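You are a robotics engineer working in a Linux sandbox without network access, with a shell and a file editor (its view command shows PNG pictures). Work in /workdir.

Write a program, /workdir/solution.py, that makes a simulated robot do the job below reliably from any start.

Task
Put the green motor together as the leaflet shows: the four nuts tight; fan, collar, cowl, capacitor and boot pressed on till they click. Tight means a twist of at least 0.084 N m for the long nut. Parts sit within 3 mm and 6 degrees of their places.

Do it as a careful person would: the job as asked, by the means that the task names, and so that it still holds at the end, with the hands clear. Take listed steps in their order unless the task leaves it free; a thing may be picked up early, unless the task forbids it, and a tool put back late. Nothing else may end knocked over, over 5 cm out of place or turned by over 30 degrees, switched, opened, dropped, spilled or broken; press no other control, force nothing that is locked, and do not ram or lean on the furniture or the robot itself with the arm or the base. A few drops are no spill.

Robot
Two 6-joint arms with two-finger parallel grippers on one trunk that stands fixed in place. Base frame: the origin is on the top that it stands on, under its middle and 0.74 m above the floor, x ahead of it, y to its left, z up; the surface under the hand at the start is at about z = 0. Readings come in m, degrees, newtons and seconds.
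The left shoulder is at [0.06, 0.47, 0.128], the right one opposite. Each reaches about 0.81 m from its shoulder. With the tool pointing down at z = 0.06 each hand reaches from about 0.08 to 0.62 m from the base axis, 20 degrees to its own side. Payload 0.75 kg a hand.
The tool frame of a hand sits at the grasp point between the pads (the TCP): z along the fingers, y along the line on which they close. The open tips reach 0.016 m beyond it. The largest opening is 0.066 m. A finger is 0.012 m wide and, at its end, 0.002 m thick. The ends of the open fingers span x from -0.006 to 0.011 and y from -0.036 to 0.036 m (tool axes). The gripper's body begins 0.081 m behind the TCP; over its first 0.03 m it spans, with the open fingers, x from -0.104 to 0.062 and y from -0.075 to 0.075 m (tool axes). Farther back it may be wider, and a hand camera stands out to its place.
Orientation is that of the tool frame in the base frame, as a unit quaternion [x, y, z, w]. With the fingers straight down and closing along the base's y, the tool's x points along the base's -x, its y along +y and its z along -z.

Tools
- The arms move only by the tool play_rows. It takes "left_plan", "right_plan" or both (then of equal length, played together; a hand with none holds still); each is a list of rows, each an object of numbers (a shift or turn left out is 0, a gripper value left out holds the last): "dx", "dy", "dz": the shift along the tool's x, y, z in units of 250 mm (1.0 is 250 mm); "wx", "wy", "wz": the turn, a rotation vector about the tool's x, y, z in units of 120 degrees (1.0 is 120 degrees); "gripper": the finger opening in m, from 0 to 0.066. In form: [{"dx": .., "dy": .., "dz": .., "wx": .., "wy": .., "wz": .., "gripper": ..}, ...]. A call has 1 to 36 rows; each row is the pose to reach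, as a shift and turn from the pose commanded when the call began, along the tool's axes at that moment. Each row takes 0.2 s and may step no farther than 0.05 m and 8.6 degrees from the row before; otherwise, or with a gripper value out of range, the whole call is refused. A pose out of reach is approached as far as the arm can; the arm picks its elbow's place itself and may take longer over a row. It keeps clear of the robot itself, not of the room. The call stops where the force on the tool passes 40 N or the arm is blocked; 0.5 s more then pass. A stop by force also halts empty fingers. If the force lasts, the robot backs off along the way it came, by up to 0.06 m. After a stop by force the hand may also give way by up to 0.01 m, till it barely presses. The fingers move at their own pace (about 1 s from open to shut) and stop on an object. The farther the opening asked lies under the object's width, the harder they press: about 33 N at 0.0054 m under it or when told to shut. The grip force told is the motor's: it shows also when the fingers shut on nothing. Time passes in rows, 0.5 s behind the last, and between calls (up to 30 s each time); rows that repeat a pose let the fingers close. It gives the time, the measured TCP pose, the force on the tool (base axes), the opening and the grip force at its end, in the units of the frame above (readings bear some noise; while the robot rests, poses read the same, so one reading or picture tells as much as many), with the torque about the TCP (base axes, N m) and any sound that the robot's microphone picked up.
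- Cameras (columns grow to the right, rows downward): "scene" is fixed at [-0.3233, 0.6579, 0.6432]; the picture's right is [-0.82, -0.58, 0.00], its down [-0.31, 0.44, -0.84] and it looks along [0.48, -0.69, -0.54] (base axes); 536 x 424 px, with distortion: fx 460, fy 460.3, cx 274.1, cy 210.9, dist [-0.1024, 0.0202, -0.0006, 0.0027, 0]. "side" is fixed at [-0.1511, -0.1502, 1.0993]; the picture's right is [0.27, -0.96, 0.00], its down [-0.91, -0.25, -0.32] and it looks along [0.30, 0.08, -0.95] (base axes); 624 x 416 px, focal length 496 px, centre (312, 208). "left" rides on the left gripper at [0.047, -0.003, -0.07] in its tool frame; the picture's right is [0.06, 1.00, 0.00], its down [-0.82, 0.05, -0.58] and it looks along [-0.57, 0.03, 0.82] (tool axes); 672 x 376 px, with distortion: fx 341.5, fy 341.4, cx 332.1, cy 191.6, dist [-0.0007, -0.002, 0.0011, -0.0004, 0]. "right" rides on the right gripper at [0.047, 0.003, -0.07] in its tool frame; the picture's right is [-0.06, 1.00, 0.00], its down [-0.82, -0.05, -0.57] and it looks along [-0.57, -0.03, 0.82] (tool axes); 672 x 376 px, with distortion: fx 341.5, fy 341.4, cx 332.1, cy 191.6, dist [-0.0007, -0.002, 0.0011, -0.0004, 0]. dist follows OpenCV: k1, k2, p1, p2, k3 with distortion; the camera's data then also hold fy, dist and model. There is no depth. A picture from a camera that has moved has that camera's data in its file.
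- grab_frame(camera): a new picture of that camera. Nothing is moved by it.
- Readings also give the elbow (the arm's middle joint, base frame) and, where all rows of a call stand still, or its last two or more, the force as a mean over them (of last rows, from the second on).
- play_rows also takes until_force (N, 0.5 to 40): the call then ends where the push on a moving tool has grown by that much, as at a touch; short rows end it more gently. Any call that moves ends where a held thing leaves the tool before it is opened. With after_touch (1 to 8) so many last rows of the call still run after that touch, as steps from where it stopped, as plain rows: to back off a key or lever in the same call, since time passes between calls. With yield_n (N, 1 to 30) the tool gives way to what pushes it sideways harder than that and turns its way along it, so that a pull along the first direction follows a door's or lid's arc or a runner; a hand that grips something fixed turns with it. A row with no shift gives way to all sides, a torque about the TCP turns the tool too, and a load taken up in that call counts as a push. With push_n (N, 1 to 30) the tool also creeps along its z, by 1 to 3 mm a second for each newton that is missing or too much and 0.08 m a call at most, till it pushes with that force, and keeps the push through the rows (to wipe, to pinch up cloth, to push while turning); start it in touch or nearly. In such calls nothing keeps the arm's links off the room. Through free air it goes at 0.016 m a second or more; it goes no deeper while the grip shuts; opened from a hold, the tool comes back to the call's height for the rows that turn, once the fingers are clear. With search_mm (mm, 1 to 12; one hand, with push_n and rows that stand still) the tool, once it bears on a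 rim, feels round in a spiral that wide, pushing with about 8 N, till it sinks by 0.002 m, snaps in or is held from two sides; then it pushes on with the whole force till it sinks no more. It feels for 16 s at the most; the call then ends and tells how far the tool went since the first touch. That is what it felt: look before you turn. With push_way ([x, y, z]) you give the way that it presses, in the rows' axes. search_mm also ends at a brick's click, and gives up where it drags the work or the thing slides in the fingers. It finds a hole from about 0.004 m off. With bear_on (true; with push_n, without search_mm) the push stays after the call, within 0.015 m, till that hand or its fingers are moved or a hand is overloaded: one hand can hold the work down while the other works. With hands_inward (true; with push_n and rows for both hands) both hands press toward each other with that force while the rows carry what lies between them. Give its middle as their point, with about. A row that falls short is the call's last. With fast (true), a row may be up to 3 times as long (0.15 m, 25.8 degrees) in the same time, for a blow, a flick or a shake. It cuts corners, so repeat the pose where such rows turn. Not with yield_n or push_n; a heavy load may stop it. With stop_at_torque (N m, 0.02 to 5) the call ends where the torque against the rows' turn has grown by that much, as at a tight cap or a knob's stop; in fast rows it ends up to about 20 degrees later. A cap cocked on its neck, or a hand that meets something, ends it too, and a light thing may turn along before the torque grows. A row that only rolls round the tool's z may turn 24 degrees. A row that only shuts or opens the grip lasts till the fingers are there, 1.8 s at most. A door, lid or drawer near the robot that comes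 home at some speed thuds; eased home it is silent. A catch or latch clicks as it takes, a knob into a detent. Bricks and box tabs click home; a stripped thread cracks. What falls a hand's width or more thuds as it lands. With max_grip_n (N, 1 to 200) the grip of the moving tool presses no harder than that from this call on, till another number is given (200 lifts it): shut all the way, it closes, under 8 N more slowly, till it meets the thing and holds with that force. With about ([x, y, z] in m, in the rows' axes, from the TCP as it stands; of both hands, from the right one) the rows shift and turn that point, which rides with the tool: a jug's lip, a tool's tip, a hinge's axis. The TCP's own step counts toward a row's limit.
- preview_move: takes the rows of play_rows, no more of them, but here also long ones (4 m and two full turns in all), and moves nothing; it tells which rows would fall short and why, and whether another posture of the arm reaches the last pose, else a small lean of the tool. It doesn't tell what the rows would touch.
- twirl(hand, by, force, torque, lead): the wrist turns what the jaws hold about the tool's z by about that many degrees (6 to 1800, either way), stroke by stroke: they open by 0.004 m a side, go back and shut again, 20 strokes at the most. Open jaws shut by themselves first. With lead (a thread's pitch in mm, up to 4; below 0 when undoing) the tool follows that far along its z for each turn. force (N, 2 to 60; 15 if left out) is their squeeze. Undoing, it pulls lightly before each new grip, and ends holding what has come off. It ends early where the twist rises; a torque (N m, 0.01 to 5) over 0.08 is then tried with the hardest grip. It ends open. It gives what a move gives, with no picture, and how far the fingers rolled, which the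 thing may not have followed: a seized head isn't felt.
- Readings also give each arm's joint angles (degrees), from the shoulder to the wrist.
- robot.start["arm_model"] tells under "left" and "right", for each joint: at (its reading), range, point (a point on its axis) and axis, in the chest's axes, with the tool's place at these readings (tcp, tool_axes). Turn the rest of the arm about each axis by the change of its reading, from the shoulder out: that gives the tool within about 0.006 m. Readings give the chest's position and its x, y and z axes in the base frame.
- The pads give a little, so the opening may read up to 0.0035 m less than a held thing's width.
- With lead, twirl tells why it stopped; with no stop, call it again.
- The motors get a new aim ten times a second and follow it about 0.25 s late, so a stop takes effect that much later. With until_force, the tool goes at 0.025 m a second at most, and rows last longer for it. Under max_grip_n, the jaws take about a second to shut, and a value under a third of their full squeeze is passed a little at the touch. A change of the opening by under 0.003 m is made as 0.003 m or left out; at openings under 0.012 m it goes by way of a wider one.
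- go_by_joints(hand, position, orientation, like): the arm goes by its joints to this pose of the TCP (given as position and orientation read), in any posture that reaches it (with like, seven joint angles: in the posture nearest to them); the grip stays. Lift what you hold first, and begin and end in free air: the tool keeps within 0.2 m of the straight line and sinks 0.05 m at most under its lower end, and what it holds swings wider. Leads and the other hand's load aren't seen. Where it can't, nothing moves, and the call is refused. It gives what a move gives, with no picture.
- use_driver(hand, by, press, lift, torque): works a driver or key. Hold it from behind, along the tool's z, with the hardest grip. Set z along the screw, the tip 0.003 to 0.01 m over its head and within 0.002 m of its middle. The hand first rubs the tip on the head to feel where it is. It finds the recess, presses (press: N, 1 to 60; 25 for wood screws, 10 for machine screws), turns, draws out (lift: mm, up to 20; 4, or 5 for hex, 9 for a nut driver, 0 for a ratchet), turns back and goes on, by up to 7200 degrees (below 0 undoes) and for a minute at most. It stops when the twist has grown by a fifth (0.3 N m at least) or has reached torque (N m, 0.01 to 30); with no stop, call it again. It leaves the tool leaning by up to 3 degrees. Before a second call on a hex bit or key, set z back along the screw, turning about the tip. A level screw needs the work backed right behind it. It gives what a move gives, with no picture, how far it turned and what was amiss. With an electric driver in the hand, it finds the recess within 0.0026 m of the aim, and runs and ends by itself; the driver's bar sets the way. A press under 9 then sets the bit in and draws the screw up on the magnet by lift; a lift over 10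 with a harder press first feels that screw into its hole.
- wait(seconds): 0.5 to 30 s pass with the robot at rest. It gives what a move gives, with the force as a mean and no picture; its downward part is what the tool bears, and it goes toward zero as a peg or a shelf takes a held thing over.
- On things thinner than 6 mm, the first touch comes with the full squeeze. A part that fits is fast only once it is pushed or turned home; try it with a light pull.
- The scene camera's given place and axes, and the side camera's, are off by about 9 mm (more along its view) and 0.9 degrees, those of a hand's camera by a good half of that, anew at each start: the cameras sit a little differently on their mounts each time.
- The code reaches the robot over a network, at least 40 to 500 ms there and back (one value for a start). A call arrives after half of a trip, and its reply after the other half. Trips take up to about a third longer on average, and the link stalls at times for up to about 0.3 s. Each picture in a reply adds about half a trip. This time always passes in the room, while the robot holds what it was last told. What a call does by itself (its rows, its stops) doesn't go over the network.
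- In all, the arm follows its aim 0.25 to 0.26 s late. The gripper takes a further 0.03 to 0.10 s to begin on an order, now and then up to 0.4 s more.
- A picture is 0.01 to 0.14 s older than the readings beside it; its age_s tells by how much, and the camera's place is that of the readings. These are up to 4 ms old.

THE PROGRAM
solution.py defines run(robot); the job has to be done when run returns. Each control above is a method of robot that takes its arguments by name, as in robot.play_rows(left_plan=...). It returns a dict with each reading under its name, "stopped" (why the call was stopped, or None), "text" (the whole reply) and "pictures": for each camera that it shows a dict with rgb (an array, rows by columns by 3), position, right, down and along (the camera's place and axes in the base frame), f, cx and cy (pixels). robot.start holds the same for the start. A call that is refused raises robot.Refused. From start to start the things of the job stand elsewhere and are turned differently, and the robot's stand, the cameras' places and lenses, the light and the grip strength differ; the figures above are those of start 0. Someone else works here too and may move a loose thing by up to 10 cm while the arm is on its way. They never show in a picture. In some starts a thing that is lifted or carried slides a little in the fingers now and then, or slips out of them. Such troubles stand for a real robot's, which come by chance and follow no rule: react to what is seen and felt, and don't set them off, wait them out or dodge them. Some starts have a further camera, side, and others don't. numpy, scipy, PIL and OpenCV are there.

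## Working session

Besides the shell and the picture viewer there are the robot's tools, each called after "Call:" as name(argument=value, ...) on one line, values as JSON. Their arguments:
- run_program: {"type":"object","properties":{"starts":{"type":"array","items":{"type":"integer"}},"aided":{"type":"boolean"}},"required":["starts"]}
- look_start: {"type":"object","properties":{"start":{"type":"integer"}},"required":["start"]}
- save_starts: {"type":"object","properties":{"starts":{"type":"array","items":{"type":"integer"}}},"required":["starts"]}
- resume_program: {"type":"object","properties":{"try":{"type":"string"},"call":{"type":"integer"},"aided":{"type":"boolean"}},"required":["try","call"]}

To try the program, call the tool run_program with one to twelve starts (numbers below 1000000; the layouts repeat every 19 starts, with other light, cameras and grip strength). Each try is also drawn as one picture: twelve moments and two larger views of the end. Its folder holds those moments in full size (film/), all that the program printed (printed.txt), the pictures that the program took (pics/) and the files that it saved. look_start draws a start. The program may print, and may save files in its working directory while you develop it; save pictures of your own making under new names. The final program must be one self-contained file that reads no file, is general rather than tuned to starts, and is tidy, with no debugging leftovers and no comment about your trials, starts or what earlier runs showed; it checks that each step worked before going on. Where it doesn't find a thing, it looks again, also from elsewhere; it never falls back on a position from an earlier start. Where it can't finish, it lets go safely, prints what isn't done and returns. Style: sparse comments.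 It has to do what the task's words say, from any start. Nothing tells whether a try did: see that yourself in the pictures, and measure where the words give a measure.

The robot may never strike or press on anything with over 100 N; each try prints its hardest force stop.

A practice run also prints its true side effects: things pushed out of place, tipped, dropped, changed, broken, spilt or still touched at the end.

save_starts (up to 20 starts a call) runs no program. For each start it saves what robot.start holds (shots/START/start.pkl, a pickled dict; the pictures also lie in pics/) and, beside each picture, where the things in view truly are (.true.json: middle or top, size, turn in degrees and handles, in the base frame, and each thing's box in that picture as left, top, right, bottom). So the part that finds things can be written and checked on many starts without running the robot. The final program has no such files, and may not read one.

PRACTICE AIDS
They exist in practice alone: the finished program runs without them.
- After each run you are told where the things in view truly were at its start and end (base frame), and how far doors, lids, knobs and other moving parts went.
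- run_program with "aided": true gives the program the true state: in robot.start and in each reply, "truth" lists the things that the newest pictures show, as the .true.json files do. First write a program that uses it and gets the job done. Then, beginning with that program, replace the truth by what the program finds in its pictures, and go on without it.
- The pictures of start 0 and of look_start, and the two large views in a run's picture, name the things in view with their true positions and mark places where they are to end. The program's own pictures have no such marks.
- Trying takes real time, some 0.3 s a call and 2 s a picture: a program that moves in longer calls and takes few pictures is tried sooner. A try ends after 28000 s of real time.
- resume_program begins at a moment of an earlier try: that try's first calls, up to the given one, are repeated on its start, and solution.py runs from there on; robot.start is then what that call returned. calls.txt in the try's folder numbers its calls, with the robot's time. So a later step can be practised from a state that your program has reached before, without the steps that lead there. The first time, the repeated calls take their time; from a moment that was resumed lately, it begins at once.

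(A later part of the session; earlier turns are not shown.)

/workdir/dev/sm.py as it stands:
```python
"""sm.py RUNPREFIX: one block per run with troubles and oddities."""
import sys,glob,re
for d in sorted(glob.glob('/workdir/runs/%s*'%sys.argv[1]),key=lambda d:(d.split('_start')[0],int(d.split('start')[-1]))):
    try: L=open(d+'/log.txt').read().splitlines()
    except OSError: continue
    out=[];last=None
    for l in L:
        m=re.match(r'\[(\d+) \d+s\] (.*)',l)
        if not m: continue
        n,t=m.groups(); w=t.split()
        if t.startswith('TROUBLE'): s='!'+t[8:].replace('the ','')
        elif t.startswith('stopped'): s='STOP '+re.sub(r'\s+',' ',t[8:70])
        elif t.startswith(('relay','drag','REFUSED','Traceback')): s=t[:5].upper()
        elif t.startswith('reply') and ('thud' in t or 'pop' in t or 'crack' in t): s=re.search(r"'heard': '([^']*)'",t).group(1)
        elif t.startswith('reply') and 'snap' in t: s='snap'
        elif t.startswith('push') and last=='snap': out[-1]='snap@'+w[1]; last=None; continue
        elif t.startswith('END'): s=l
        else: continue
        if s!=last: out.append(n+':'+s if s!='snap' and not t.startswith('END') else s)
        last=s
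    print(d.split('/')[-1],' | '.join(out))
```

```bash
cd /workdir; sed -i 's/        elif t.startswith(.stopped.): s=/        elif "torque grew" in t: continue\n&/' dev/sm.py; python dev/sm.py 019 | cut -c1-700; ls; find . -size +20M | head; ls runs/018_start6 runs/017_*|head -40
```

```text
019_start0 94:!rotor was not found  | [131 702s] END cpu 482 real 2087
019_start1 snap@25 | snap@14 | snap@25 | snap@25 | snap@25 | [811 1274s] END cpu 125 real 4293
019_start2 108:DRAG  | 499:RELAY | 600:thud | 601:thud, thud | 635:!nut was not found  | [671 1045s] END cpu 256 real 3113
019_start3 161:!nut was not where it had been  | 303:RELAY | snap@14 | snap@14 | snap@20 | snap@29 | snap@14 | [987 1401s] END cpu 196 real 4484
019_start4 snap@25 | 605:!fan does not go home  | snap@14 | snap@25 | snap@20 | snap@29 | [896 1387s] END cpu 212 real 4609
019_start5 70:!slinger was not where it had been  | 347:STOP left stopped in row 6 (left hand): the held thing left the too | 347:!nut has slipped out of fingers  | 449:!nut was not found  | [484 1033s] END cpu 283 real 3040
019_start7 99:!slinger was not where it had been  | [233 414s] END cpu 157 real 1197
019_start8 433:RELAY | snap@14 | snap@14 | snap@25 | snap@29 | snap@29 | [893 1315s] END cpu 137 real 4405
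019_start9 464:!spacer was not where it had been  | snap@20 | 613:STOP right stopped in row 6 (right hand): the force on the tool pas | snap@14 | snap@25 | snap@25 | snap@25 | [804 1339s] END cpu 193 real 4188
019_start10 171:DRAG  | 358:RELAY | snap@25 | snap@20 | snap@29 | snap@29 | snap@29 | [1017 1500s] END cpu 157 real 4599
019_start11 383:DRAG  | 430:!nut was not found  | [466 1020s] END cpu 221 real 2914
019_start12 66:thud | 66:STOP left stopped in row 8 (left hand): the held thing left the too | 66:!slinger has slipped out of fingers  | 105:!slinger was not found  | [143 435s] END cpu 203 real 1283
__pycache__
dev
pics
runs
shots
solution.py
src
start0
v
./dev/ba004.pkl
./runs/009_start0/rec.pkl
./runs/009_start2/rec.pkl
./runs/004_start0/log.pkl
runs/017_start0:
calls.txt
film.png
log.txt
o
printed.txt
solution.py
state_boot_484.pkl
state_capacitor_438.pkl
state_collar_274.pkl
state_collar_321.pkl
state_cowl_373.pkl
state_cowl_388.pkl
state_dustseal_151.pkl
state_fan_231.pkl
state_gateboot_512.pkl
state_gatecapacitor_459.pkl
state_gatecollar_349.pkl
state_gatecowl_406.pkl
state_gatecowl_413.pkl
state_gatedustseal_174.pkl
state_gatefan_250.pkl
state_gatespacer_223.pkl
state_pressboot_519.pkl
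state_presscapacitor_467.pkl
state_presscollar_356.pkl
state_presscowl_420.pkl
state_pressfan_259.pkl
state_spacer_182.pkl
state_spacer_196.pkl
state_spacer_205.pkl

runs/018_start6:
calls.txt
film.png
log.txt
o
printed.txt
solution.py
state_bearing_109.pkl
```

```bash
cd /workdir; cat dev/lg.sh; sed -n 1,90p runs/019_start0/log.txt | cut -c1-220 | grep -v route
```

```text
#!/bin/bash
# lg.sh RUN FROM TO [exclude regex]
awk -v a=$2 -v b=$3 '{ if (match($0,/^\[[0-9]+/)) n=substr($0,2,RLENGTH-1)+0; if (n>=a && n<=b) print }' /workdir/runs/$1/log.txt | grep -vE "${4:-route|thing |arm }" | sed -E 's/^\[([0-9]+) [0-9]+s\]/\1/; s/ +/ /g; s/\[ /[/g; s/ \]/]/g; s/np.float64//g' | cut -c1-${5:-190}
[6 8s] first look right 1 0.83
[8 12s] view 8 right ousing 0.74/1.0/0.8
[10 15s] view 10 right ousing 0.83/0.8/0.8
[12 19s] view 12 right ousing 0.79/0.8/0.9
[14 22s] view 14 right ousing 0.83/0.9/0.6
[17 28s] first look left 1 0.84
[19 31s] view 19 left ousing 0.77/1.0/0.8
[21 34s] view 21 left ousing 0.77/0.8/0.9
[23 38s] view 23 left ousing 0.82/0.8/0.8
[25 41s] view 25 left ousing 0.79/0.9/0.7
[26 45s] cup [-165.31 -165.4    89.65 -188.26]
[26 45s] leaflet 306.0 -7.0 7.0 80.94
[26 45s] found slinger  [ 30.74 115.99] 0.71 1.0
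[26 45s] found nut  [142.82 233.78] 0.85 1.0
[26 45s] found nut  [ 91.11 326.33] 0.8 0.92
[26 45s] found nut  [ 42.92 290.36] 0.77 0.98
[26 45s] view 8 right cup 0.85/1.0/0.0
[26 45s] found dust seal  [ -18.34 -103.39] 0.88 0.87
[26 45s] found nut  [-31.97  96.63] 0.85 0.98
[26 45s] view 10 right rotor 0.28/0.4/0.8 X0 | block 0.46/0.7/0.7 X0 | linger 0.74/0.7/0.9
[26 45s] found capacitor  [ 206.45 -157.66] 0.89 1.0
[26 45s] found bearing  [104.07  95.83] 0.85 1.0
[26 45s] view 12 right rotor 0.44/0.5/1.0 X0 | block 0.35/0.5/0.9 X0 | cup 0.61/0.6/0.0 | linger 0.84/0.8/1.0
[26 45s] view 14 right rotor 0.61/0.9/1.0 X42 | cup 0.81/0.9/0.0 | linger 0.72/0.8/1.0
[26 45s] found cowl  [ 228.97 -318.58] 0.83 1.0
[26 45s] found boot  [  79.37 -273.16] 0.97 1.0
[26 45s] found collar  [   7.4  -347.55] 0.77 0.88
[26 45s] view 19 left acitor 0.95/0.9/1.0 | cup 0.75/0.4/0.0
[26 45s] found fan  [  84.69 -146.19] 0.87 0.76
[26 45s] view 21 left rotor 0.23/0.4/0.9 X0 | cowl 0.84/0.7/1.0 | acitor 0.91/0.9/1.0 | cup 0.85/0.6/0.0 | boot 0.97/0.6/1.0
[26 45s] found spacer  [ -80.42 -134.31] 0.9 0.99
[26 45s] view 23 left fan 0.83/0.6/0.7 | acitor 0.94/0.6/1.0 | cup 0.88/0.5/0.0 | boot 0.97/1.0/1.0 | nut 0.81/1.0/1.0 | t seal 0.80/1.0/0.9
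[26 45s] view 25 left cowl 0.85/1.0/1.0 | fan 0.81/0.5/0.7 | acitor 0.82/0.5/1.0 | boot 0.94/0.9/1.0
[26 45s] seek ['rotor', 'end shield'] left [130.11 277.26 215.  ] 1333.63
[28 77s] found end shield  [229.16 318.25] 0.85 1.0
[28 77s] view 28 left block 0.33/0.7/0.2 X0 | earing 0.82/1.0/1.0 | nut 0.80/1.0/1.0 | nut 0.80/1.0/1.0 s18
[28 77s] seek ['rotor'] left [152.35 216.18 215.  ] 521.78
[30 91s] view 30 left rotor 0.31/0.4/1.0 X0 | ousing 0.90/0.3/0.8 | block 0.38/0.8/0.3 X0 | linger 0.77/1.0/1.0 s10 | earing 0.89/1.0/1.0 | nut 0.81/1.0/1.0 | nut 0.86/0.7/1.0 | nut 0.88/1.0/1.0 | nut 0.89/1.0/1.0
[30 91s] seek ['rotor'] right [ 107.88 -338.54  215.  ] 282.97
[32 105s] view 32 right ousing 0.85/0.3/0.0 | cowl 0.78/0.7/1.0 | fan 0.87/1.0/0.9 | acitor 0.90/1.0/1.0 | boot 0.87/1.0/1.0 | cup 0.80/0.7/0.0 | collar 0.62/1.0/0.8 s19
[32 105s] seek ['rotor'] left [ 24.4  268.01 215.  ] 211.92
[34 114s] view 34 left linger 0.81/0.8/1.0 | earing 0.84/1.0/1.0 | nut 0.77/1.0/1.0
[34 114s] seek ['rotor'] right [   0.83 -343.22  215.  ] 174.22
[36 124s] view 36 right acitor 0.95/0.4/0.9 | boot 0.90/0.9/1.0 | collar 0.74/1.0/1.0 s9 | t seal 0.75/1.0/0.9
[36 124s] seek ['rotor'] left [174.58 155.1  215.  ] 147.43
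[38 142s] view 38 left rotor 0.14/1.0/1.0 X0 | ousing 0.92/0.3/0.8 | shield 0.84/0.8/1.0 | block 0.29/0.9/0.2 X0 | nut 0.78/1.0/1.0
[38 142s] seek ['rotor'] right [ 266.83 -296.55  215.  ] 106.98
[40 151s] view 40 right cowl 0.70/0.6/1.0 | fan 0.87/0.3/0.8 | acitor 0.94/0.6/1.0
[40 151s] seek ['rotor'] left [217.04 338.13 215.  ] 103.72
[42 161s] view 42 left shield 0.83/1.0/1.0
[42 161s] seek ['rotor'] left [  0.83 343.02 215.  ] 75.26
[44 185s] view 44 left shield 0.91/0.4/1.0 | linger 0.91/1.0/1.0 s9 | nut 0.80/1.0/1.0 | nut 0.80/1.0/1.0 | nut 0.78/1.0/1.0 | nut 0.80/1.0/1.0
[44 185s] seek ['rotor'] left [ 94.86  71.42 215.  ] 69.19
[46 198s] view 46 left ousing 0.78/0.9/0.8 | rotor 0.24/0.4/0.6 X0 | block 0.14/0.5/0.2 X0 | fan 0.83/0.7/0.9 | acitor 0.89/0.6/1.0 | cup 0.78/0.4/0.0 | linger 0.85/0.6/1.0 | earing 0.98/1.0/1.0 | nut 0.81/1.0/1.0 | t se
[46 198s] seek ['rotor'] right [   1.83 -140.19  215.  ] 60.79
[49 216s] view 49 right ousing 0.86/0.2/1.0 | linger 0.77/0.6/1.0 s13 | t seal 0.73/1.0/1.0 s21 | earing 0.78/0.8/1.0 | spacer 0.75/1.0/0.6
[49 216s] seek ['rotor'] left [363.61 328.32 215.  ] 52.4
[51 224s] view 51 left 
[51 224s] seek ['rotor'] right [ 152.35 -216.38  215.  ] 36.18
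[53 237s] view 53 right ousing 0.92/0.2/0.7 | cowl 0.78/0.6/1.0 | fan 0.91/0.5/0.9 | acitor 0.92/1.0/1.0 | cup 0.82/1.0/0.0
[53 237s] seek ['rotor'] left [ 83.53 200.93 215.  ] 33.0
[55 252s] view 55 left rotor 0.21/0.7/1.0 X0 | ousing 0.92/0.2/0.6 | block 0.33/0.6/0.5 X0 | linger 0.79/1.0/1.0 | earing 0.87/0.6/1.0 | nut 0.78/1.0/1.0 | nut 0.84/1.0/1.0
[55 252s] seek ['rotor'] left [252.15 195.48 215.  ] 27.15
```

```bash
cd /workdir; cat dev/mont.py; ls runs/019_start0/o | head -12; python dev/mont.py v/a.png 2 0.55 0 runs/019_start0/o/008.jpg runs/019_start0/o/010.jpg runs/019_start0/o/014.jpg runs/019_start0/o/030.jpg; grep -E "thing (block|rotor)" runs/019_start0/log.txt; find shots -maxdepth 1 | wc -l; ls pics | head -3; ls dev
```

```text
import sys,cv2,numpy as np,os
# mont.py out cols scale rot files...
out,cols,sc,rot=sys.argv[1],int(sys.argv[2]),float(sys.argv[3]),int(sys.argv[4])
ims=[]
for f in sys.argv[5:]:
    im=cv2.imread(f)
    if rot: im=im[::-1,::-1]
    im=cv2.resize(im,None,fx=sc,fy=sc,interpolation=cv2.INTER_CUBIC if sc>1 else cv2.INTER_AREA)
    cv2.putText(im,os.path.basename(f)[:-4],(4,14),0,0.5,(0,255,255),1); ims.append(im)
h=max(i.shape[0] for i in ims); w=max(i.shape[1] for i in ims)
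ims=[cv2.copyMakeBorder(i,0,h-i.shape[0],0,w-i.shape[1],0) for i in ims]
while len(ims)%cols: ims.append(np.zeros_like(ims[0]))
cv2.imwrite(out,np.vstack([np.hstack(ims[i:i+cols]) for i in range(0,len(ims),cols)]))
008.jpg
010.jpg
012.jpg
014.jpg
019.jpg
021.jpg
023.jpg
025.jpg
028.jpg
030.jpg
032.jpg
034.jpg
[59 279s]   thing block fixed  [182.6  126.43   0.  ] yaw -1.2 lean 0.0 [0.42 0.58 0.1 ]
[59 279s]   thing rotor loose MISSED [179.62 127.34   8.  ] yaw -1.2 lean 0.0 [2.  2.  0.3]
20
ba.py
ba004.pkl
ba2.py
build.py
calls.py
cam.py
crop.py
crops.py
e1.py
e2.py
e3.py
e4.py
ed.py
fake.py
fing.py
fing2.py
harvest.py
jlog.py
kfit.py
kin.py
lagfit.py
lg.sh
lib.py
lib0.py
load.py
mon.sh
mont.py
ortho.py
oz.py
p1.py
p2.py
refine.py
replay.py
s1.py
s2.py
s3.py
s4.py
s5.py
shape.py
sm.py
stiff.py
t.py
tab.py
tracks.pkl
tri.py
x1.py
x2.py
x3.py
x4.py
x5.py
zoom.py
```

View /workdir/v/a.png

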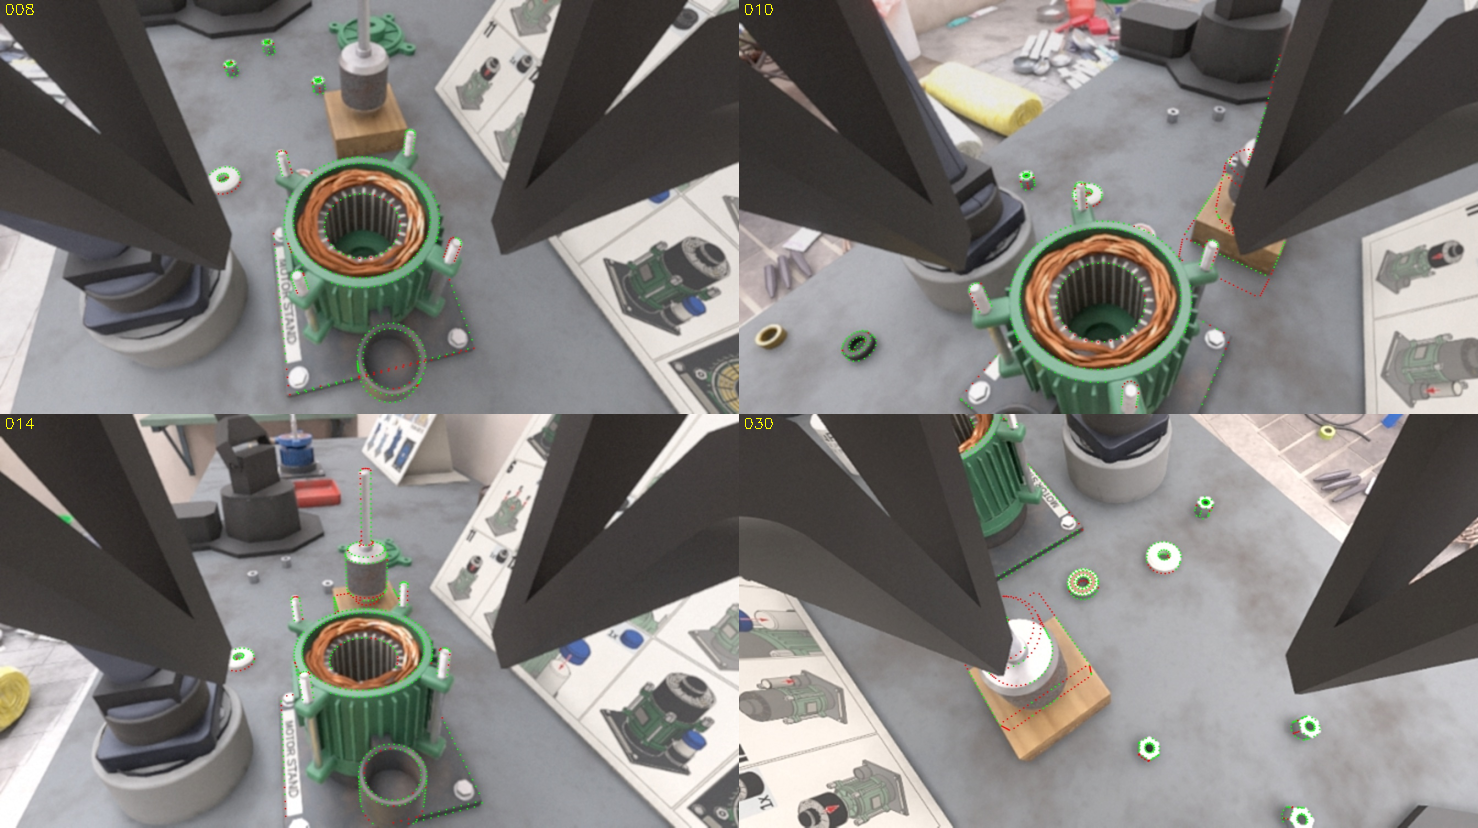

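```bash
cd /workdir; dev/lg.sh 019_start7 55 130 'route|thing |arm |settle|truth' 200
```

```text
56 view 56 right ousing 0.81/0.4/0.9 | cowl 0.83/0.3/0.0 X0 | acitor 0.95/1.0/1.0 | cup 0.81/0.8/0.0 | boot 0.84/1.0/1.0 | spacer 0.69/1.0/1.0
56 seek ['bearing'] right [2.03 -140.19 215.] 19.92
58 view 58 right fan 0.94/0.8/0.9 | linger 0.61/0.5/0.7 | nut 0.66/1.0/1.0
58 ===== rotor cpu 65 real 535
58 plan rotor right 1.72 [223.82 107.7 8.68] tilt 20.2 [73.72 37.22 53.42 0.42 69.16 3.38]
61 view 61 right rotor 0.76/0.6/1.0 s16 | shield 0.75/0.6/0.7 | nut 0.80/1.0/1.0 s13
63 view 63 right rotor 0.79/0.6/1.0 | shield 0.73/0.4/0.8 | nut 0.74/0.7/1.0
65 view 65 right rotor 0.76/0.7/1.0 | shield 0.69/0.3/1.0
66 closed rotor 9.5 33.3 [42.49 -0.36 123.56]
68 feel rotor 0.5 0.74 1.0 [-1.2 1.07 -0.26 0.4 0.29 -0.24]
68 view 68 right shield 0.72/0.3/0.8 | nut 0.77/0.9/1.0
68 deliver 0.04 0 [72.78 -1.36 86.43 -0.36 75.45 2.9]
70 feel rotor 0.5 0.79 1.0 [-0.11 0.14 -0.04 0.06 0.05 -0.05]
70 view 70 right linger 0.68/0.6/0.9 | nut 0.71/1.0/1.0
73 feel rotor 0.5 0.72 1.0 [-0.66 -1.48 0.79 -0.74 0.32 -0.04]
73 view 73 right ousing 0.87/0.2/0.5 | linger 0.55/1.0/1.0 X0 | nut 0.70/0.9/1.0 | nut 0.73/0.5/1.0 | nut 0.83/1.0/1.0
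75 feel rotor 0.5 0.8 1.0 [0.35 0.95 -0.81 0.44 -0.16 -0.01]
75 view 75 right ousing 0.85/0.2/0.7 | linger 0.57/1.0/0.8 | nut 0.73/0.9/1.0 | nut 0.78/0.6/1.0 | nut 0.83/1.0/1.0
77 ===== gate rotor cpu 69 real 628
78 gate 66.0 foot 57.95 off [-1.19 -0.55 0.01] [-0.9 -2.1 -6.6]
79 feel rotor 0.5 0.79 1.0 [-0.09 0.01 -0.07 -0.03 0.05 -0.03]
79 view 79 right ousing 0.87/0.2/0.5 | linger 0.61/1.0/0.8 | nut 0.74/1.0/1.0 | nut 0.85/1.0/1.0
80 near 18.46 [0. 0.3 -4.7]
81 seat 13.89 [-1.9 -2.9 1.8]
85 view 85 right ousing 0.88/0.3/0.9 | block 0.92/0.7/1.0 | shield 0.76/0.7/1.0 | linger 0.60/1.0/0.9 | nut 0.79/0.6/1.0 | nut 0.78/0.7/1.0 | nut 0.87/1.0/1.0
85 along rotor 0.53 30.8 None 14.0
87 view 87 right ousing 0.71/0.8/0.8 | rotor 0.73/0.6/1.0 | block 0.90/0.5/1.0 | shield 0.80/0.3/0.7 | fan 0.80/0.9/0.9 | cup 0.69/0.3/0.0 | linger 0.76/0.9/0.8 | nut 0.89/1.0/1.0
87 checked rotor 0.73 1.0 [-0.33 0.05 0.55 0.34 0.25 -0.45]
87 ===== slinger cpu 72 real 679
96 plan slinger left 5.76 [39.28 86.85 -0.02] tilt 30.03 [91.05 4.91 134.71 19.93 11.22 -26.27]
99 view 99 left linger 0.45/1.0/0.4 X0 | fan 0.74/0.4/1.0
99 TROUBLE the slinger was not where it had been 
99 ===== slinger cpu 79 real 714
99 seek ['slinger'] left [2.03 139.99 215.] 3009.52
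101 view 101 left ousing 0.80/0.4/0.0 | block 0.96/1.0/1.0 | linger 0.65/1.0/0.4 | nut 0.81/1.0/1.0 | nut 0.78/1.0/1.0 | nut 0.76/1.0/1.0 | nut 0.86/1.0/1.0
112 plan slinger left 6.27 [39.35 86.73 0.02] tilt 30.0 [81.59 8.51 129.37 48.12 29.42 -87.18]
114 found slinger [39.55 85.34] 0.61 0.51
114 view 114 left linger 0.51/1.0/0.4 | nut 0.83/1.0/1.0
116 view 116 left linger 0.47/1.0/0.4 X0 | nut 0.76/1.0/1.0
116 TROUBLE the slinger was not where it had been 
119 view 119 left linger 0.50/0.9/0.4 X0 | nut 0.78/1.0/1.0
119 ===== slinger cpu 104 real 833
119 seek ['slinger'] left [2.03 139.99 215.] 2985.04
121 view 121 left ousing 0.82/0.4/0.0 | block 0.94/1.0/1.0 | linger 0.67/1.0/0.4 | nut 0.82/1.0/1.0 | nut 0.77/1.0/1.0 | nut 0.76/1.0/1.0 | nut 0.87/1.0/1.0
130 plan slinger left 6.4 [39.71 85.61 -0.01] tilt 29.96 [101.24 6.67 132.11 -46.19 21.24 72.15]
```

```bash
cd /workdir; dev/lg.sh 019_start7 0 55 'route|arm |settle|truth' 200 | grep -E "found|thing"; python dev/mont.py v/a.png 2 0.55 0 runs/019_start7/o/{008,023,101,114}.jpg
```

```text
26 found nut [94.76 38.49] 0.83 0.98
26 found nut [167.93 116.16] 0.82 1.0
26 found nut [81.13 137.25] 0.8 0.98
26 found fan [38.05 -150.28] 0.84 0.84
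26 found slinger [38.6 87.65] 0.71 0.88
26 found nut [38.89 251.93] 0.69 0.82
26 found cowl [254.14 -346.61] 0.8 1.0
26 found boot [217.53 -245.57] 0.67 0.96
26 found spacer [134.08 -288.23] 0.85 1.0
26 found dust seal [59.62 -231.85] 0.87 0.9
26 found collar [27.45 -320.9] 0.86 0.78
28 found end shield [263. 223.3] 0.89 1.0
36 found capacitor [190.05 -185.53] 0.95 1.0
```

View /workdir/v/a.png

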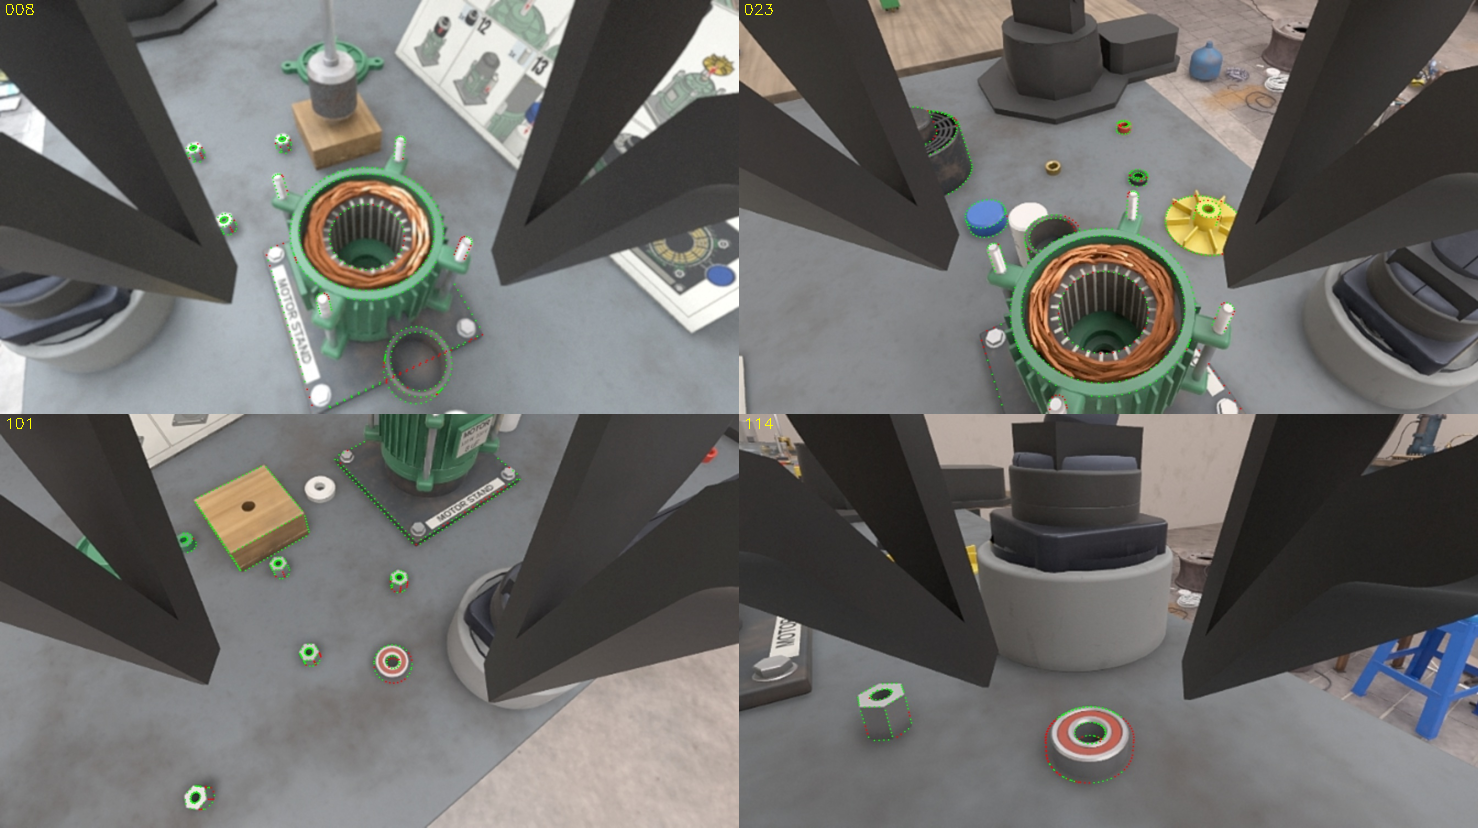

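```bash
cd /workdir; dev/lg.sh 019_start12 53 76 'thing |arm |settle|truth' 220; python dev/mont.py v/a.png 2 0.55 0 runs/019_start12/o/{065,069,072,074}.jpg; ls runs/019_start12/o | tr '\n' ' '
```

```text
53 view 53 left ousing 0.82/0.4/0.9 | rotor 0.86/0.6/1.0 | fan 0.91/0.6/0.9 | acitor 0.85/0.6/1.0 | cup 0.71/0.4/0.0 | t seal 0.89/0.8/1.0 | spacer 0.84/1.0/1.0
53 checked rotor 0.86 1.0 [-0.5 -0.09 0.04 -0.24 0.33 -9.86]
53 ===== slinger cpu 48 real 418
55 plan slinger left 5.39 [95. 77.43 0.04] tilt 30.01 [83.19 6.4 132.54 16.18 11.66 -21.45]
55 route 249.22 0 0 18 [(16.705387115478516), (22.668283427484518)]
57 view 57 left ousing 0.89/0.4/0.0 | linger 0.97/1.0/1.0 s26 | acitor 0.76/0.4/0.5 | earing 0.84/1.0/1.0
59 view 59 left ousing 0.87/0.4/0.0 | linger 0.98/1.0/1.0 s10 | earing 0.91/1.0/1.0 | acitor 0.68/0.4/0.0 X0
62 view 62 left ousing 0.84/0.3/0.0 | linger 0.97/1.0/1.0 | earing 0.87/1.0/1.0 | acitor 0.74/0.3/0.0 X0
63 closed slinger 28.3 32.5 [6.38 0.3 19.13]
65 feel slinger 0.5 0.88 0.97 [0.19 0.1 0.06 0.05 0.06 0.06]
65 view 65 left ousing 0.81/0.4/0.0 s13 | acitor 0.79/0.4/0.6
65 deliver 2.22 10 [80.52 5.47 91.05 -0.78 52.97 1.6]
65 route 247.88 0 0 18 [(29.019866943359375), (13.853455378944398)]
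66 TROUBLE the slinger has slipped out of the fingers 
70 view 70 left ousing 0.80/0.5/0.8 | rotor 0.81/0.6/1.0 | cowl 0.90/0.7/1.0 | acitor 0.91/0.5/0.9 | cup 0.82/0.3/0.0 | boot 0.97/1.0/1.0
70 ===== slinger cpu 55 real 489
70 seek ['slinger'] left [89.2 136.17 215.] 2194.02
70 route 215.0 0 0 18 [30.0, 30.0]
72 view 72 left ousing 0.82/0.5/0.7 | block 0.96/0.3/0.0 | linger 0.09/1.0/0.0 X0 | earing 0.89/1.0/1.0 | nut 0.76/0.5/1.0 | nut 0.84/1.0/1.0
72 seek ['slinger'] left [83.53 200.93 215.] 525.23
72 route 215.0 0 0 18 [30.0, 30.0]
74 view 74 left ousing 0.88/0.2/0.0 | block 0.86/0.6/1.0 | linger 0.09/0.8/0.0 X0 | earing 0.91/1.0/1.0 | nut 0.77/1.0/1.0 | nut 0.84/1.0/1.0 | nut 0.89/1.0/1.0
74 seek ['slinger'] right [130.11 -277.46 215.] 326.81
74 route 215.0 0 0 18 [30.0, 30.0]
76 view 76 right ousing 0.88/0.2/0.8 | fan 0.91/0.4/0.9 | acitor 0.90/1.0/1.0 | cup 0.80/0.5/0.0 | boot 0.88/1.0/1.0 | collar 0.75/1.0/0.9
76 seek ['slinger'] left [196.81 94.02 215.] 265.83
76 route 214.25 0 0 18 [30.0, 30.0]
008.jpg 010.jpg 012.jpg 014.jpg 019.jpg 021.jpg 023.jpg 025.jpg 028.jpg 030.jpg 032.jpg 035.jpg 038.jpg 040.jpg 043.jpg 045.jpg 047.jpg 053.jpg 057.jpg 059.jpg 062.jpg 065.jpg 070.jpg 072.jpg 074.jpg 076.jpg 079.jpg 081.jpg 083.jpg 085.jpg 087.jpg 089.jpg 092.jpg 094.jpg 096.jpg 099.jpg 101.jpg 103.jpg 105.jpg 108.jpg 110.jpg 112.jpg 115.jpg 117.jpg 119.jpg 121.jpg 123.jpg 125.jpg 128.jpg 130.jpg 132.jpg 135.jpg 137.jpg 139.jpg 141.jpg [ WARN:0@0.028] global loadsave.cpp:275 findDecoder imread_('runs/019_start12/o/069.jpg'): can't open/read file: check file path/integrity
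Traceback (most recent call last):
  File "/workdir/dev/mont.py", line 8, in <module>
    im=cv2.resize(im,None,fx=sc,fy=sc,interpolation=cv2.INTER_CUBIC if sc>1 else cv2.INTER_AREA)
cv2.error: OpenCV(4.12.0) /io/opencv/modules/imgproc/src/resize.cpp:4208: error: (-215:Assertion failed) !ssize.empty() in function 'resize'
```

```bash
cd /workdir; dev/lg.sh 019_start2 570 606 'thing |arm |settle|truth' 220; ls runs/019_start2/o | tail -50| tr '\n' ' '
```

```text
582 relay 5.24 right 19.95 [-105. -120.]
582 route 148.75 0 0 18 [(11.447845458984375), 30.0]
583 route 65.45 0 0 18 [30.0, 30.0]
585 view 585 right nut 0.98/1.0/1.0 s22 | collar 0.82/0.8/1.0 | spacer 0.91/1.0/0.8
587 view 587 right nut 0.98/1.0/1.0 | collar 0.86/1.0/1.0 | spacer 0.90/0.5/0.6
591 view 591 right nut 0.87/1.0/0.8
592 closed nut 12.2 33.2 [-2.75 0.13 23.83]
594 feel nut 0.5 0.77 0.46 [0.29 -0.53 0.69 0.6 -2.18 -0.21]
594 view 594 right collar 0.89/1.0/1.0 | spacer 0.90/0.3/0.7
595 route 52.38 0 70 18 [30.0, (17.094512939453125)]
595 set down 0 [-105. -120.] 22.37 [117.58 31.1 88.23 -4.1 82.7 -11.28]
595 route 52.38 0 70 18 [30.0, (17.094512939453125)]
597 feel nut 0.5 0.65 0.37 [-0.54 -0.32 0.39 -1.12 2.08 0.14]
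597 feel nut 1.2 0.66 0.37 [-0.67 -0.34 0.81 -1.13 2.59 0.68]
597 feel nut 3.5 0.67 0.37 [-0.65 -0.37 0.85 -1.23 2.48 0.56]
597 feel nut 2 0.69 0.37 [0.19 0.16 0.4 0.77 -0.89 0.43]
597 feel nut 1 0.67 0.37 [-0.64 -0.36 0.67 -1.24 2.44 0.33]
597 view 597 right 
600 reply play_rows {'heard': 'thud'}
601 reply play_rows {'heard': 'thud, thud'}
602 view 602 right nut 0.19/1.0/0.4 X0
602 seek ['nut'] right [1.73 -140.09 215.] 1967.65
602 route 58.31 70 70 18 [(14.175918579101562), (28.33881378173828)]
604 view 604 right nut 0.20/1.0/1.0 X0 | spacer 0.96/1.0/1.0
604 seek ['nut'] right [13.01 -204.1 215.] 634.46
604 route 214.12 0 0 18 [30.0, 30.0]
606 view 606 right nut 0.23/1.0/1.0 X0 | spacer 0.82/1.0/1.0
606 seek ['nut'] left [72.1 330.53 215.] 357.09
606 route 215.0 0 0 18 [30.0, 30.0]
391.jpg 393.jpg 396.jpg 400.jpg 402.jpg 445.jpg 501.jpg 503.jpg 505.jpg 508.jpg 511.jpg 516.jpg 585.jpg 587.jpg 591.jpg 594.jpg 597.jpg 602.jpg 604.jpg 606.jpg 608.jpg 610.jpg 612.jpg 614.jpg 616.jpg 618.jpg 620.jpg 622.jpg 624.jpg 626.jpg 628.jpg 630.jpg 633.jpg 635.jpg 638.jpg 640.jpg 642.jpg 644.jpg 646.jpg 648.jpg 650.jpg 652.jpg 654.jpg 656.jpg 658.jpg 660.jpg 662.jpg 664.jpg 667.jpg 670.jpg 
```

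```bash
cd /workdir; python dev/mont.py v/a.png 2 0.55 0 runs/019_start12/o/{070,072}.jpg runs/019_start2/o/{511,597}.jpg;  dev/lg.sh 019_start2 440 520 'thing |arm |settle|truth|stroke|tighten' 200 | tail -28
```

```text
445 view 445 left shield 0.70/0.5/1.0 | acitor 0.91/0.6/1.0 | nut 0.89/1.0/1.0 | spacer 0.82/1.0/1.0
445 checked nut 0.89 1.0 [0.17 0.17 -0.36 -0.33 0.22 8.14]
445 ===== nut cpu 97 real 2134
499 relay 7.01 left 28.0 [60. -195.]
499 route 62.56 0 0 18 [(18.366763650696754), 30.0]
501 view 501 left nut 0.75/1.0/1.0 s11
503 view 503 left nut 0.88/1.0/1.0
505 view 505 left nut 0.98/1.0/1.0
506 closed nut 12.2 32.7 [-3.56 -0.73 24.1]
508 feel nut 0.5 0.97 0.99 [-0.06 -0.37 1.38 0.07 -0.03 0.]
508 view 508 left 
508 route 201.61 0 0 10 [30.0, (13.936767578125)]
508 set down 0 [60. -195.] 27.68 [88.12 52.33 50.3 7.49 50.49 164.45]
508 route 201.61 0 0 10 [30.0, (13.936767578125)]
511 feel nut 0.5 0.98 1.0 [-0.02 -0.05 0.45 -0.06 -0.01 0.01]
511 view 511 left 
516 view 516 left nut 0.88/1.0/1.0 | t seal 0.72/0.3/1.0
```

View /workdir/v/a.png

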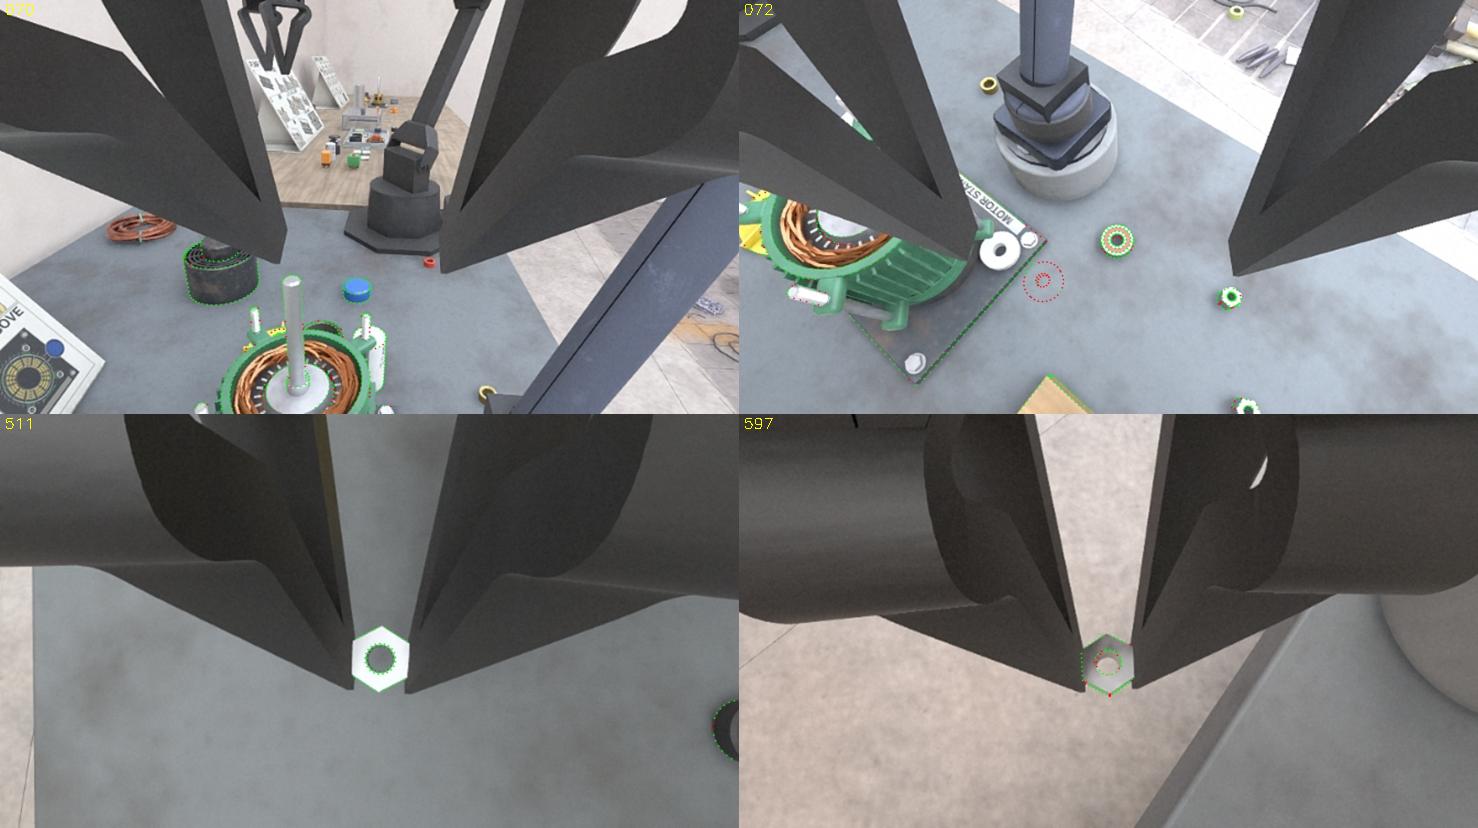

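View /workdir/runs/019_start12/film.png

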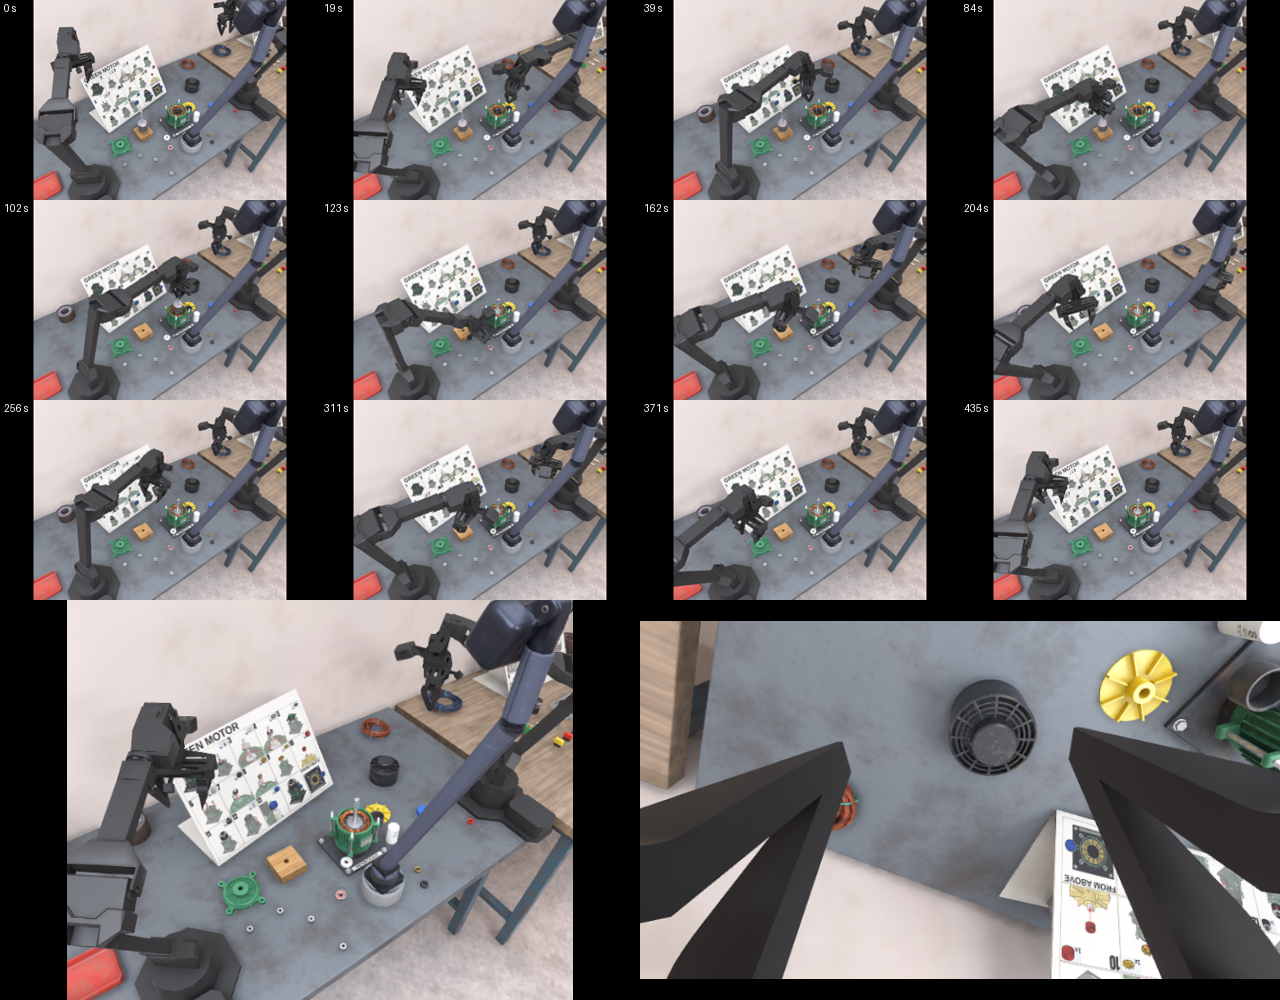

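```bash
cd /workdir; dev/lg.sh 019_start5 335 420 'thing |arm |settle|truth|stroke|tighten|route' 200 | head -40; dev/lg.sh 019_start11 380 402 'thing |arm |settle|truth|stroke|tighten|route' 200
```

```text
339 plan nut left 4.12 [11.69 247.36 0.03] tilt 0.08 [102.33 -8.37 143.13 -0.11 45.25 10.04]
341 view 341 left nut 0.86/1.0/1.0
343 view 343 left nut 0.86/1.0/1.0
345 view 345 left nut 0.87/1.0/0.4
346 closed nut 12.0 32.8 [0.09 0.29 22.07]
347 TROUBLE the nut has slipped out of the fingers 
351 view 351 left nut 0.37/1.0/0.4 X0
351 ===== nut cpu 100 real 1781
352 plan nut left 4.11 [-73.52 134.25 -0.12] tilt 0.06 [111.72 12.98 115.07 0.08 51.96 -37.21]
354 view 354 left nut 0.91/1.0/1.0
356 view 356 left nut 0.84/1.0/1.0
358 view 358 left nut 0.83/1.0/1.0
359 closed nut 12.0 33.4 [0.27 -0. 22.64]
361 feel nut 0.5 0.87 0.19 [-0.19 0.47 0.37 -0.01 0.11 -0.7]
361 view 361 left 
361 deliver 3.41 150 [84.64 19.07 76.37 -0. 84.63 84.8]
364 feel nut 0.5 0.87 0.04 [0.16 0.15 0.32 0.1 -0.09 -0.23]
364 view 364 left shield 0.75/0.4/1.0 | block 0.95/0.6/1.0 | fan 0.78/0.4/1.0 | cup 0.94/0.3/0.0 | nut 0.81/0.9/0.9 | nut 0.89/0.9/1.0
367 feel nut 0.5 0.85 0.03 [0.02 0.04 0.11 -0.01 0.09 -0.15]
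367 view 367 left shield 0.77/0.4/1.0 | block 0.96/0.6/1.0 | fan 0.77/0.3/1.0 | nut 0.83/0.9/0.6 | nut 0.88/0.9/1.0
370 feel nut 0.5 0.83 0.03 [0. -0.02 0.05 -0.06 0.08 -0.01]
370 view 370 left shield 0.79/0.4/1.0 | block 0.96/0.6/1.0 | fan 0.79/0.3/1.0 | nut 0.88/0.9/0.3 | nut 0.90/0.9/1.0
370 ===== gate nut cpu 119 real 1923
371 gate 125.5 foot 121.72 off [-0.48 0.45 -0.] [-0.2 2.4 7.7]
372 feel nut 0.5 0.84 0.04 [-0.05 0.07 -0.02 0.28 0.44 0.17]
372 view 372 left shield 0.75/0.4/1.0 | block 0.96/0.5/1.0 | nut 0.84/0.8/0.3 | nut 0.92/0.9/1.0
372 ===== screw cpu 120 real 1933
407 reply play_rows {'stopped': 'stopped in row 5 (left hand): the torque grew by the amount asked; the commanded pose is now the measured one'}
407 stopped left stopped in row 5 (left hand): the torque grew by the amount asked; the commanded pose is now the measured one []
415 view 415 left ousing 0.74/0.2/0.0 | shield 0.84/0.5/1.0 | nut 0.93/1.0/1.0 | spacer 0.74/1.0/1.0
415 checked nut 0.93 1.0 [-0.32 0. 0.4 -0.09 0.2 27.79]
415 ===== nut cpu 124 real 2254
415 seek ['nut'] left [77.97 265.68 215.] 3115.88
417 view 417 left block 0.89/0.9/1.0 | nut 0.30/1.0/0.6 X0
417 seek ['nut'] left [35.79 332.03 215.] 1221.02
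419 view 419 left ousing 0.79/0.3/0.0 | block 0.91/0.4/0.0 s10 | nut 0.61/1.0/0.5 X51
419 seek ['nut'] left [0.93 343.02 215.] 478.42
383 drag 2.76 left 20.0 [53.13 -14.24 0.]
385 view 385 left ousing 0.88/0.2/0.0 | block 0.97/0.4/1.0 | cowl 0.38/0.4/0.8 X0 | nut 0.77/0.7/1.0 | boot 0.68/0.5/0.9
387 view 387 left block 0.94/0.4/1.0 | ousing 0.85/0.3/0.0 | nut 0.85/0.5/1.0 | boot 0.75/0.5/0.9
395 view 395 left ousing 0.81/0.3/0.0 | acitor 0.85/0.8/1.0 | nut 0.24/1.0/1.0 X0 | boot 0.85/0.5/1.0
395 seek ['nut'] left [196.81 94.02 215.] 2385.13
397 view 397 left ousing 0.74/0.2/0.0 | shield 0.75/0.4/1.0 | block 0.72/0.7/1.0 s9 | acitor 0.97/0.5/1.0 s9 | nut 0.36/1.0/0.8 X0
397 seek ['nut'] left [174.58 155.1 215.] 784.07
399 view 399 left ousing 0.82/0.3/0.0 | shield 0.77/0.4/1.0 | block 0.97/1.0/1.0 | acitor 0.96/0.5/0.0 | nut 0.47/1.0/0.8 X0
399 seek ['nut'] left [289.43 142.24 215.] 339.84
401 view 401 left ousing 0.81/0.4/0.0 | shield 0.75/0.3/0.0 | block 0.93/0.8/1.0 | acitor 0.95/0.6/0.0 | nut 0.27/1.0/0.8 X0
401 seek ['nut'] right [107.88 -338.54 215.] 296.95
```

```bash
cd /workdir; python dev/mont.py v/a.png 2 0.55 0 runs/019_start5/o/{351,417}.jpg runs/019_start11/o/{387,395,399,401}.jpg
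```

```text
(no output)
```

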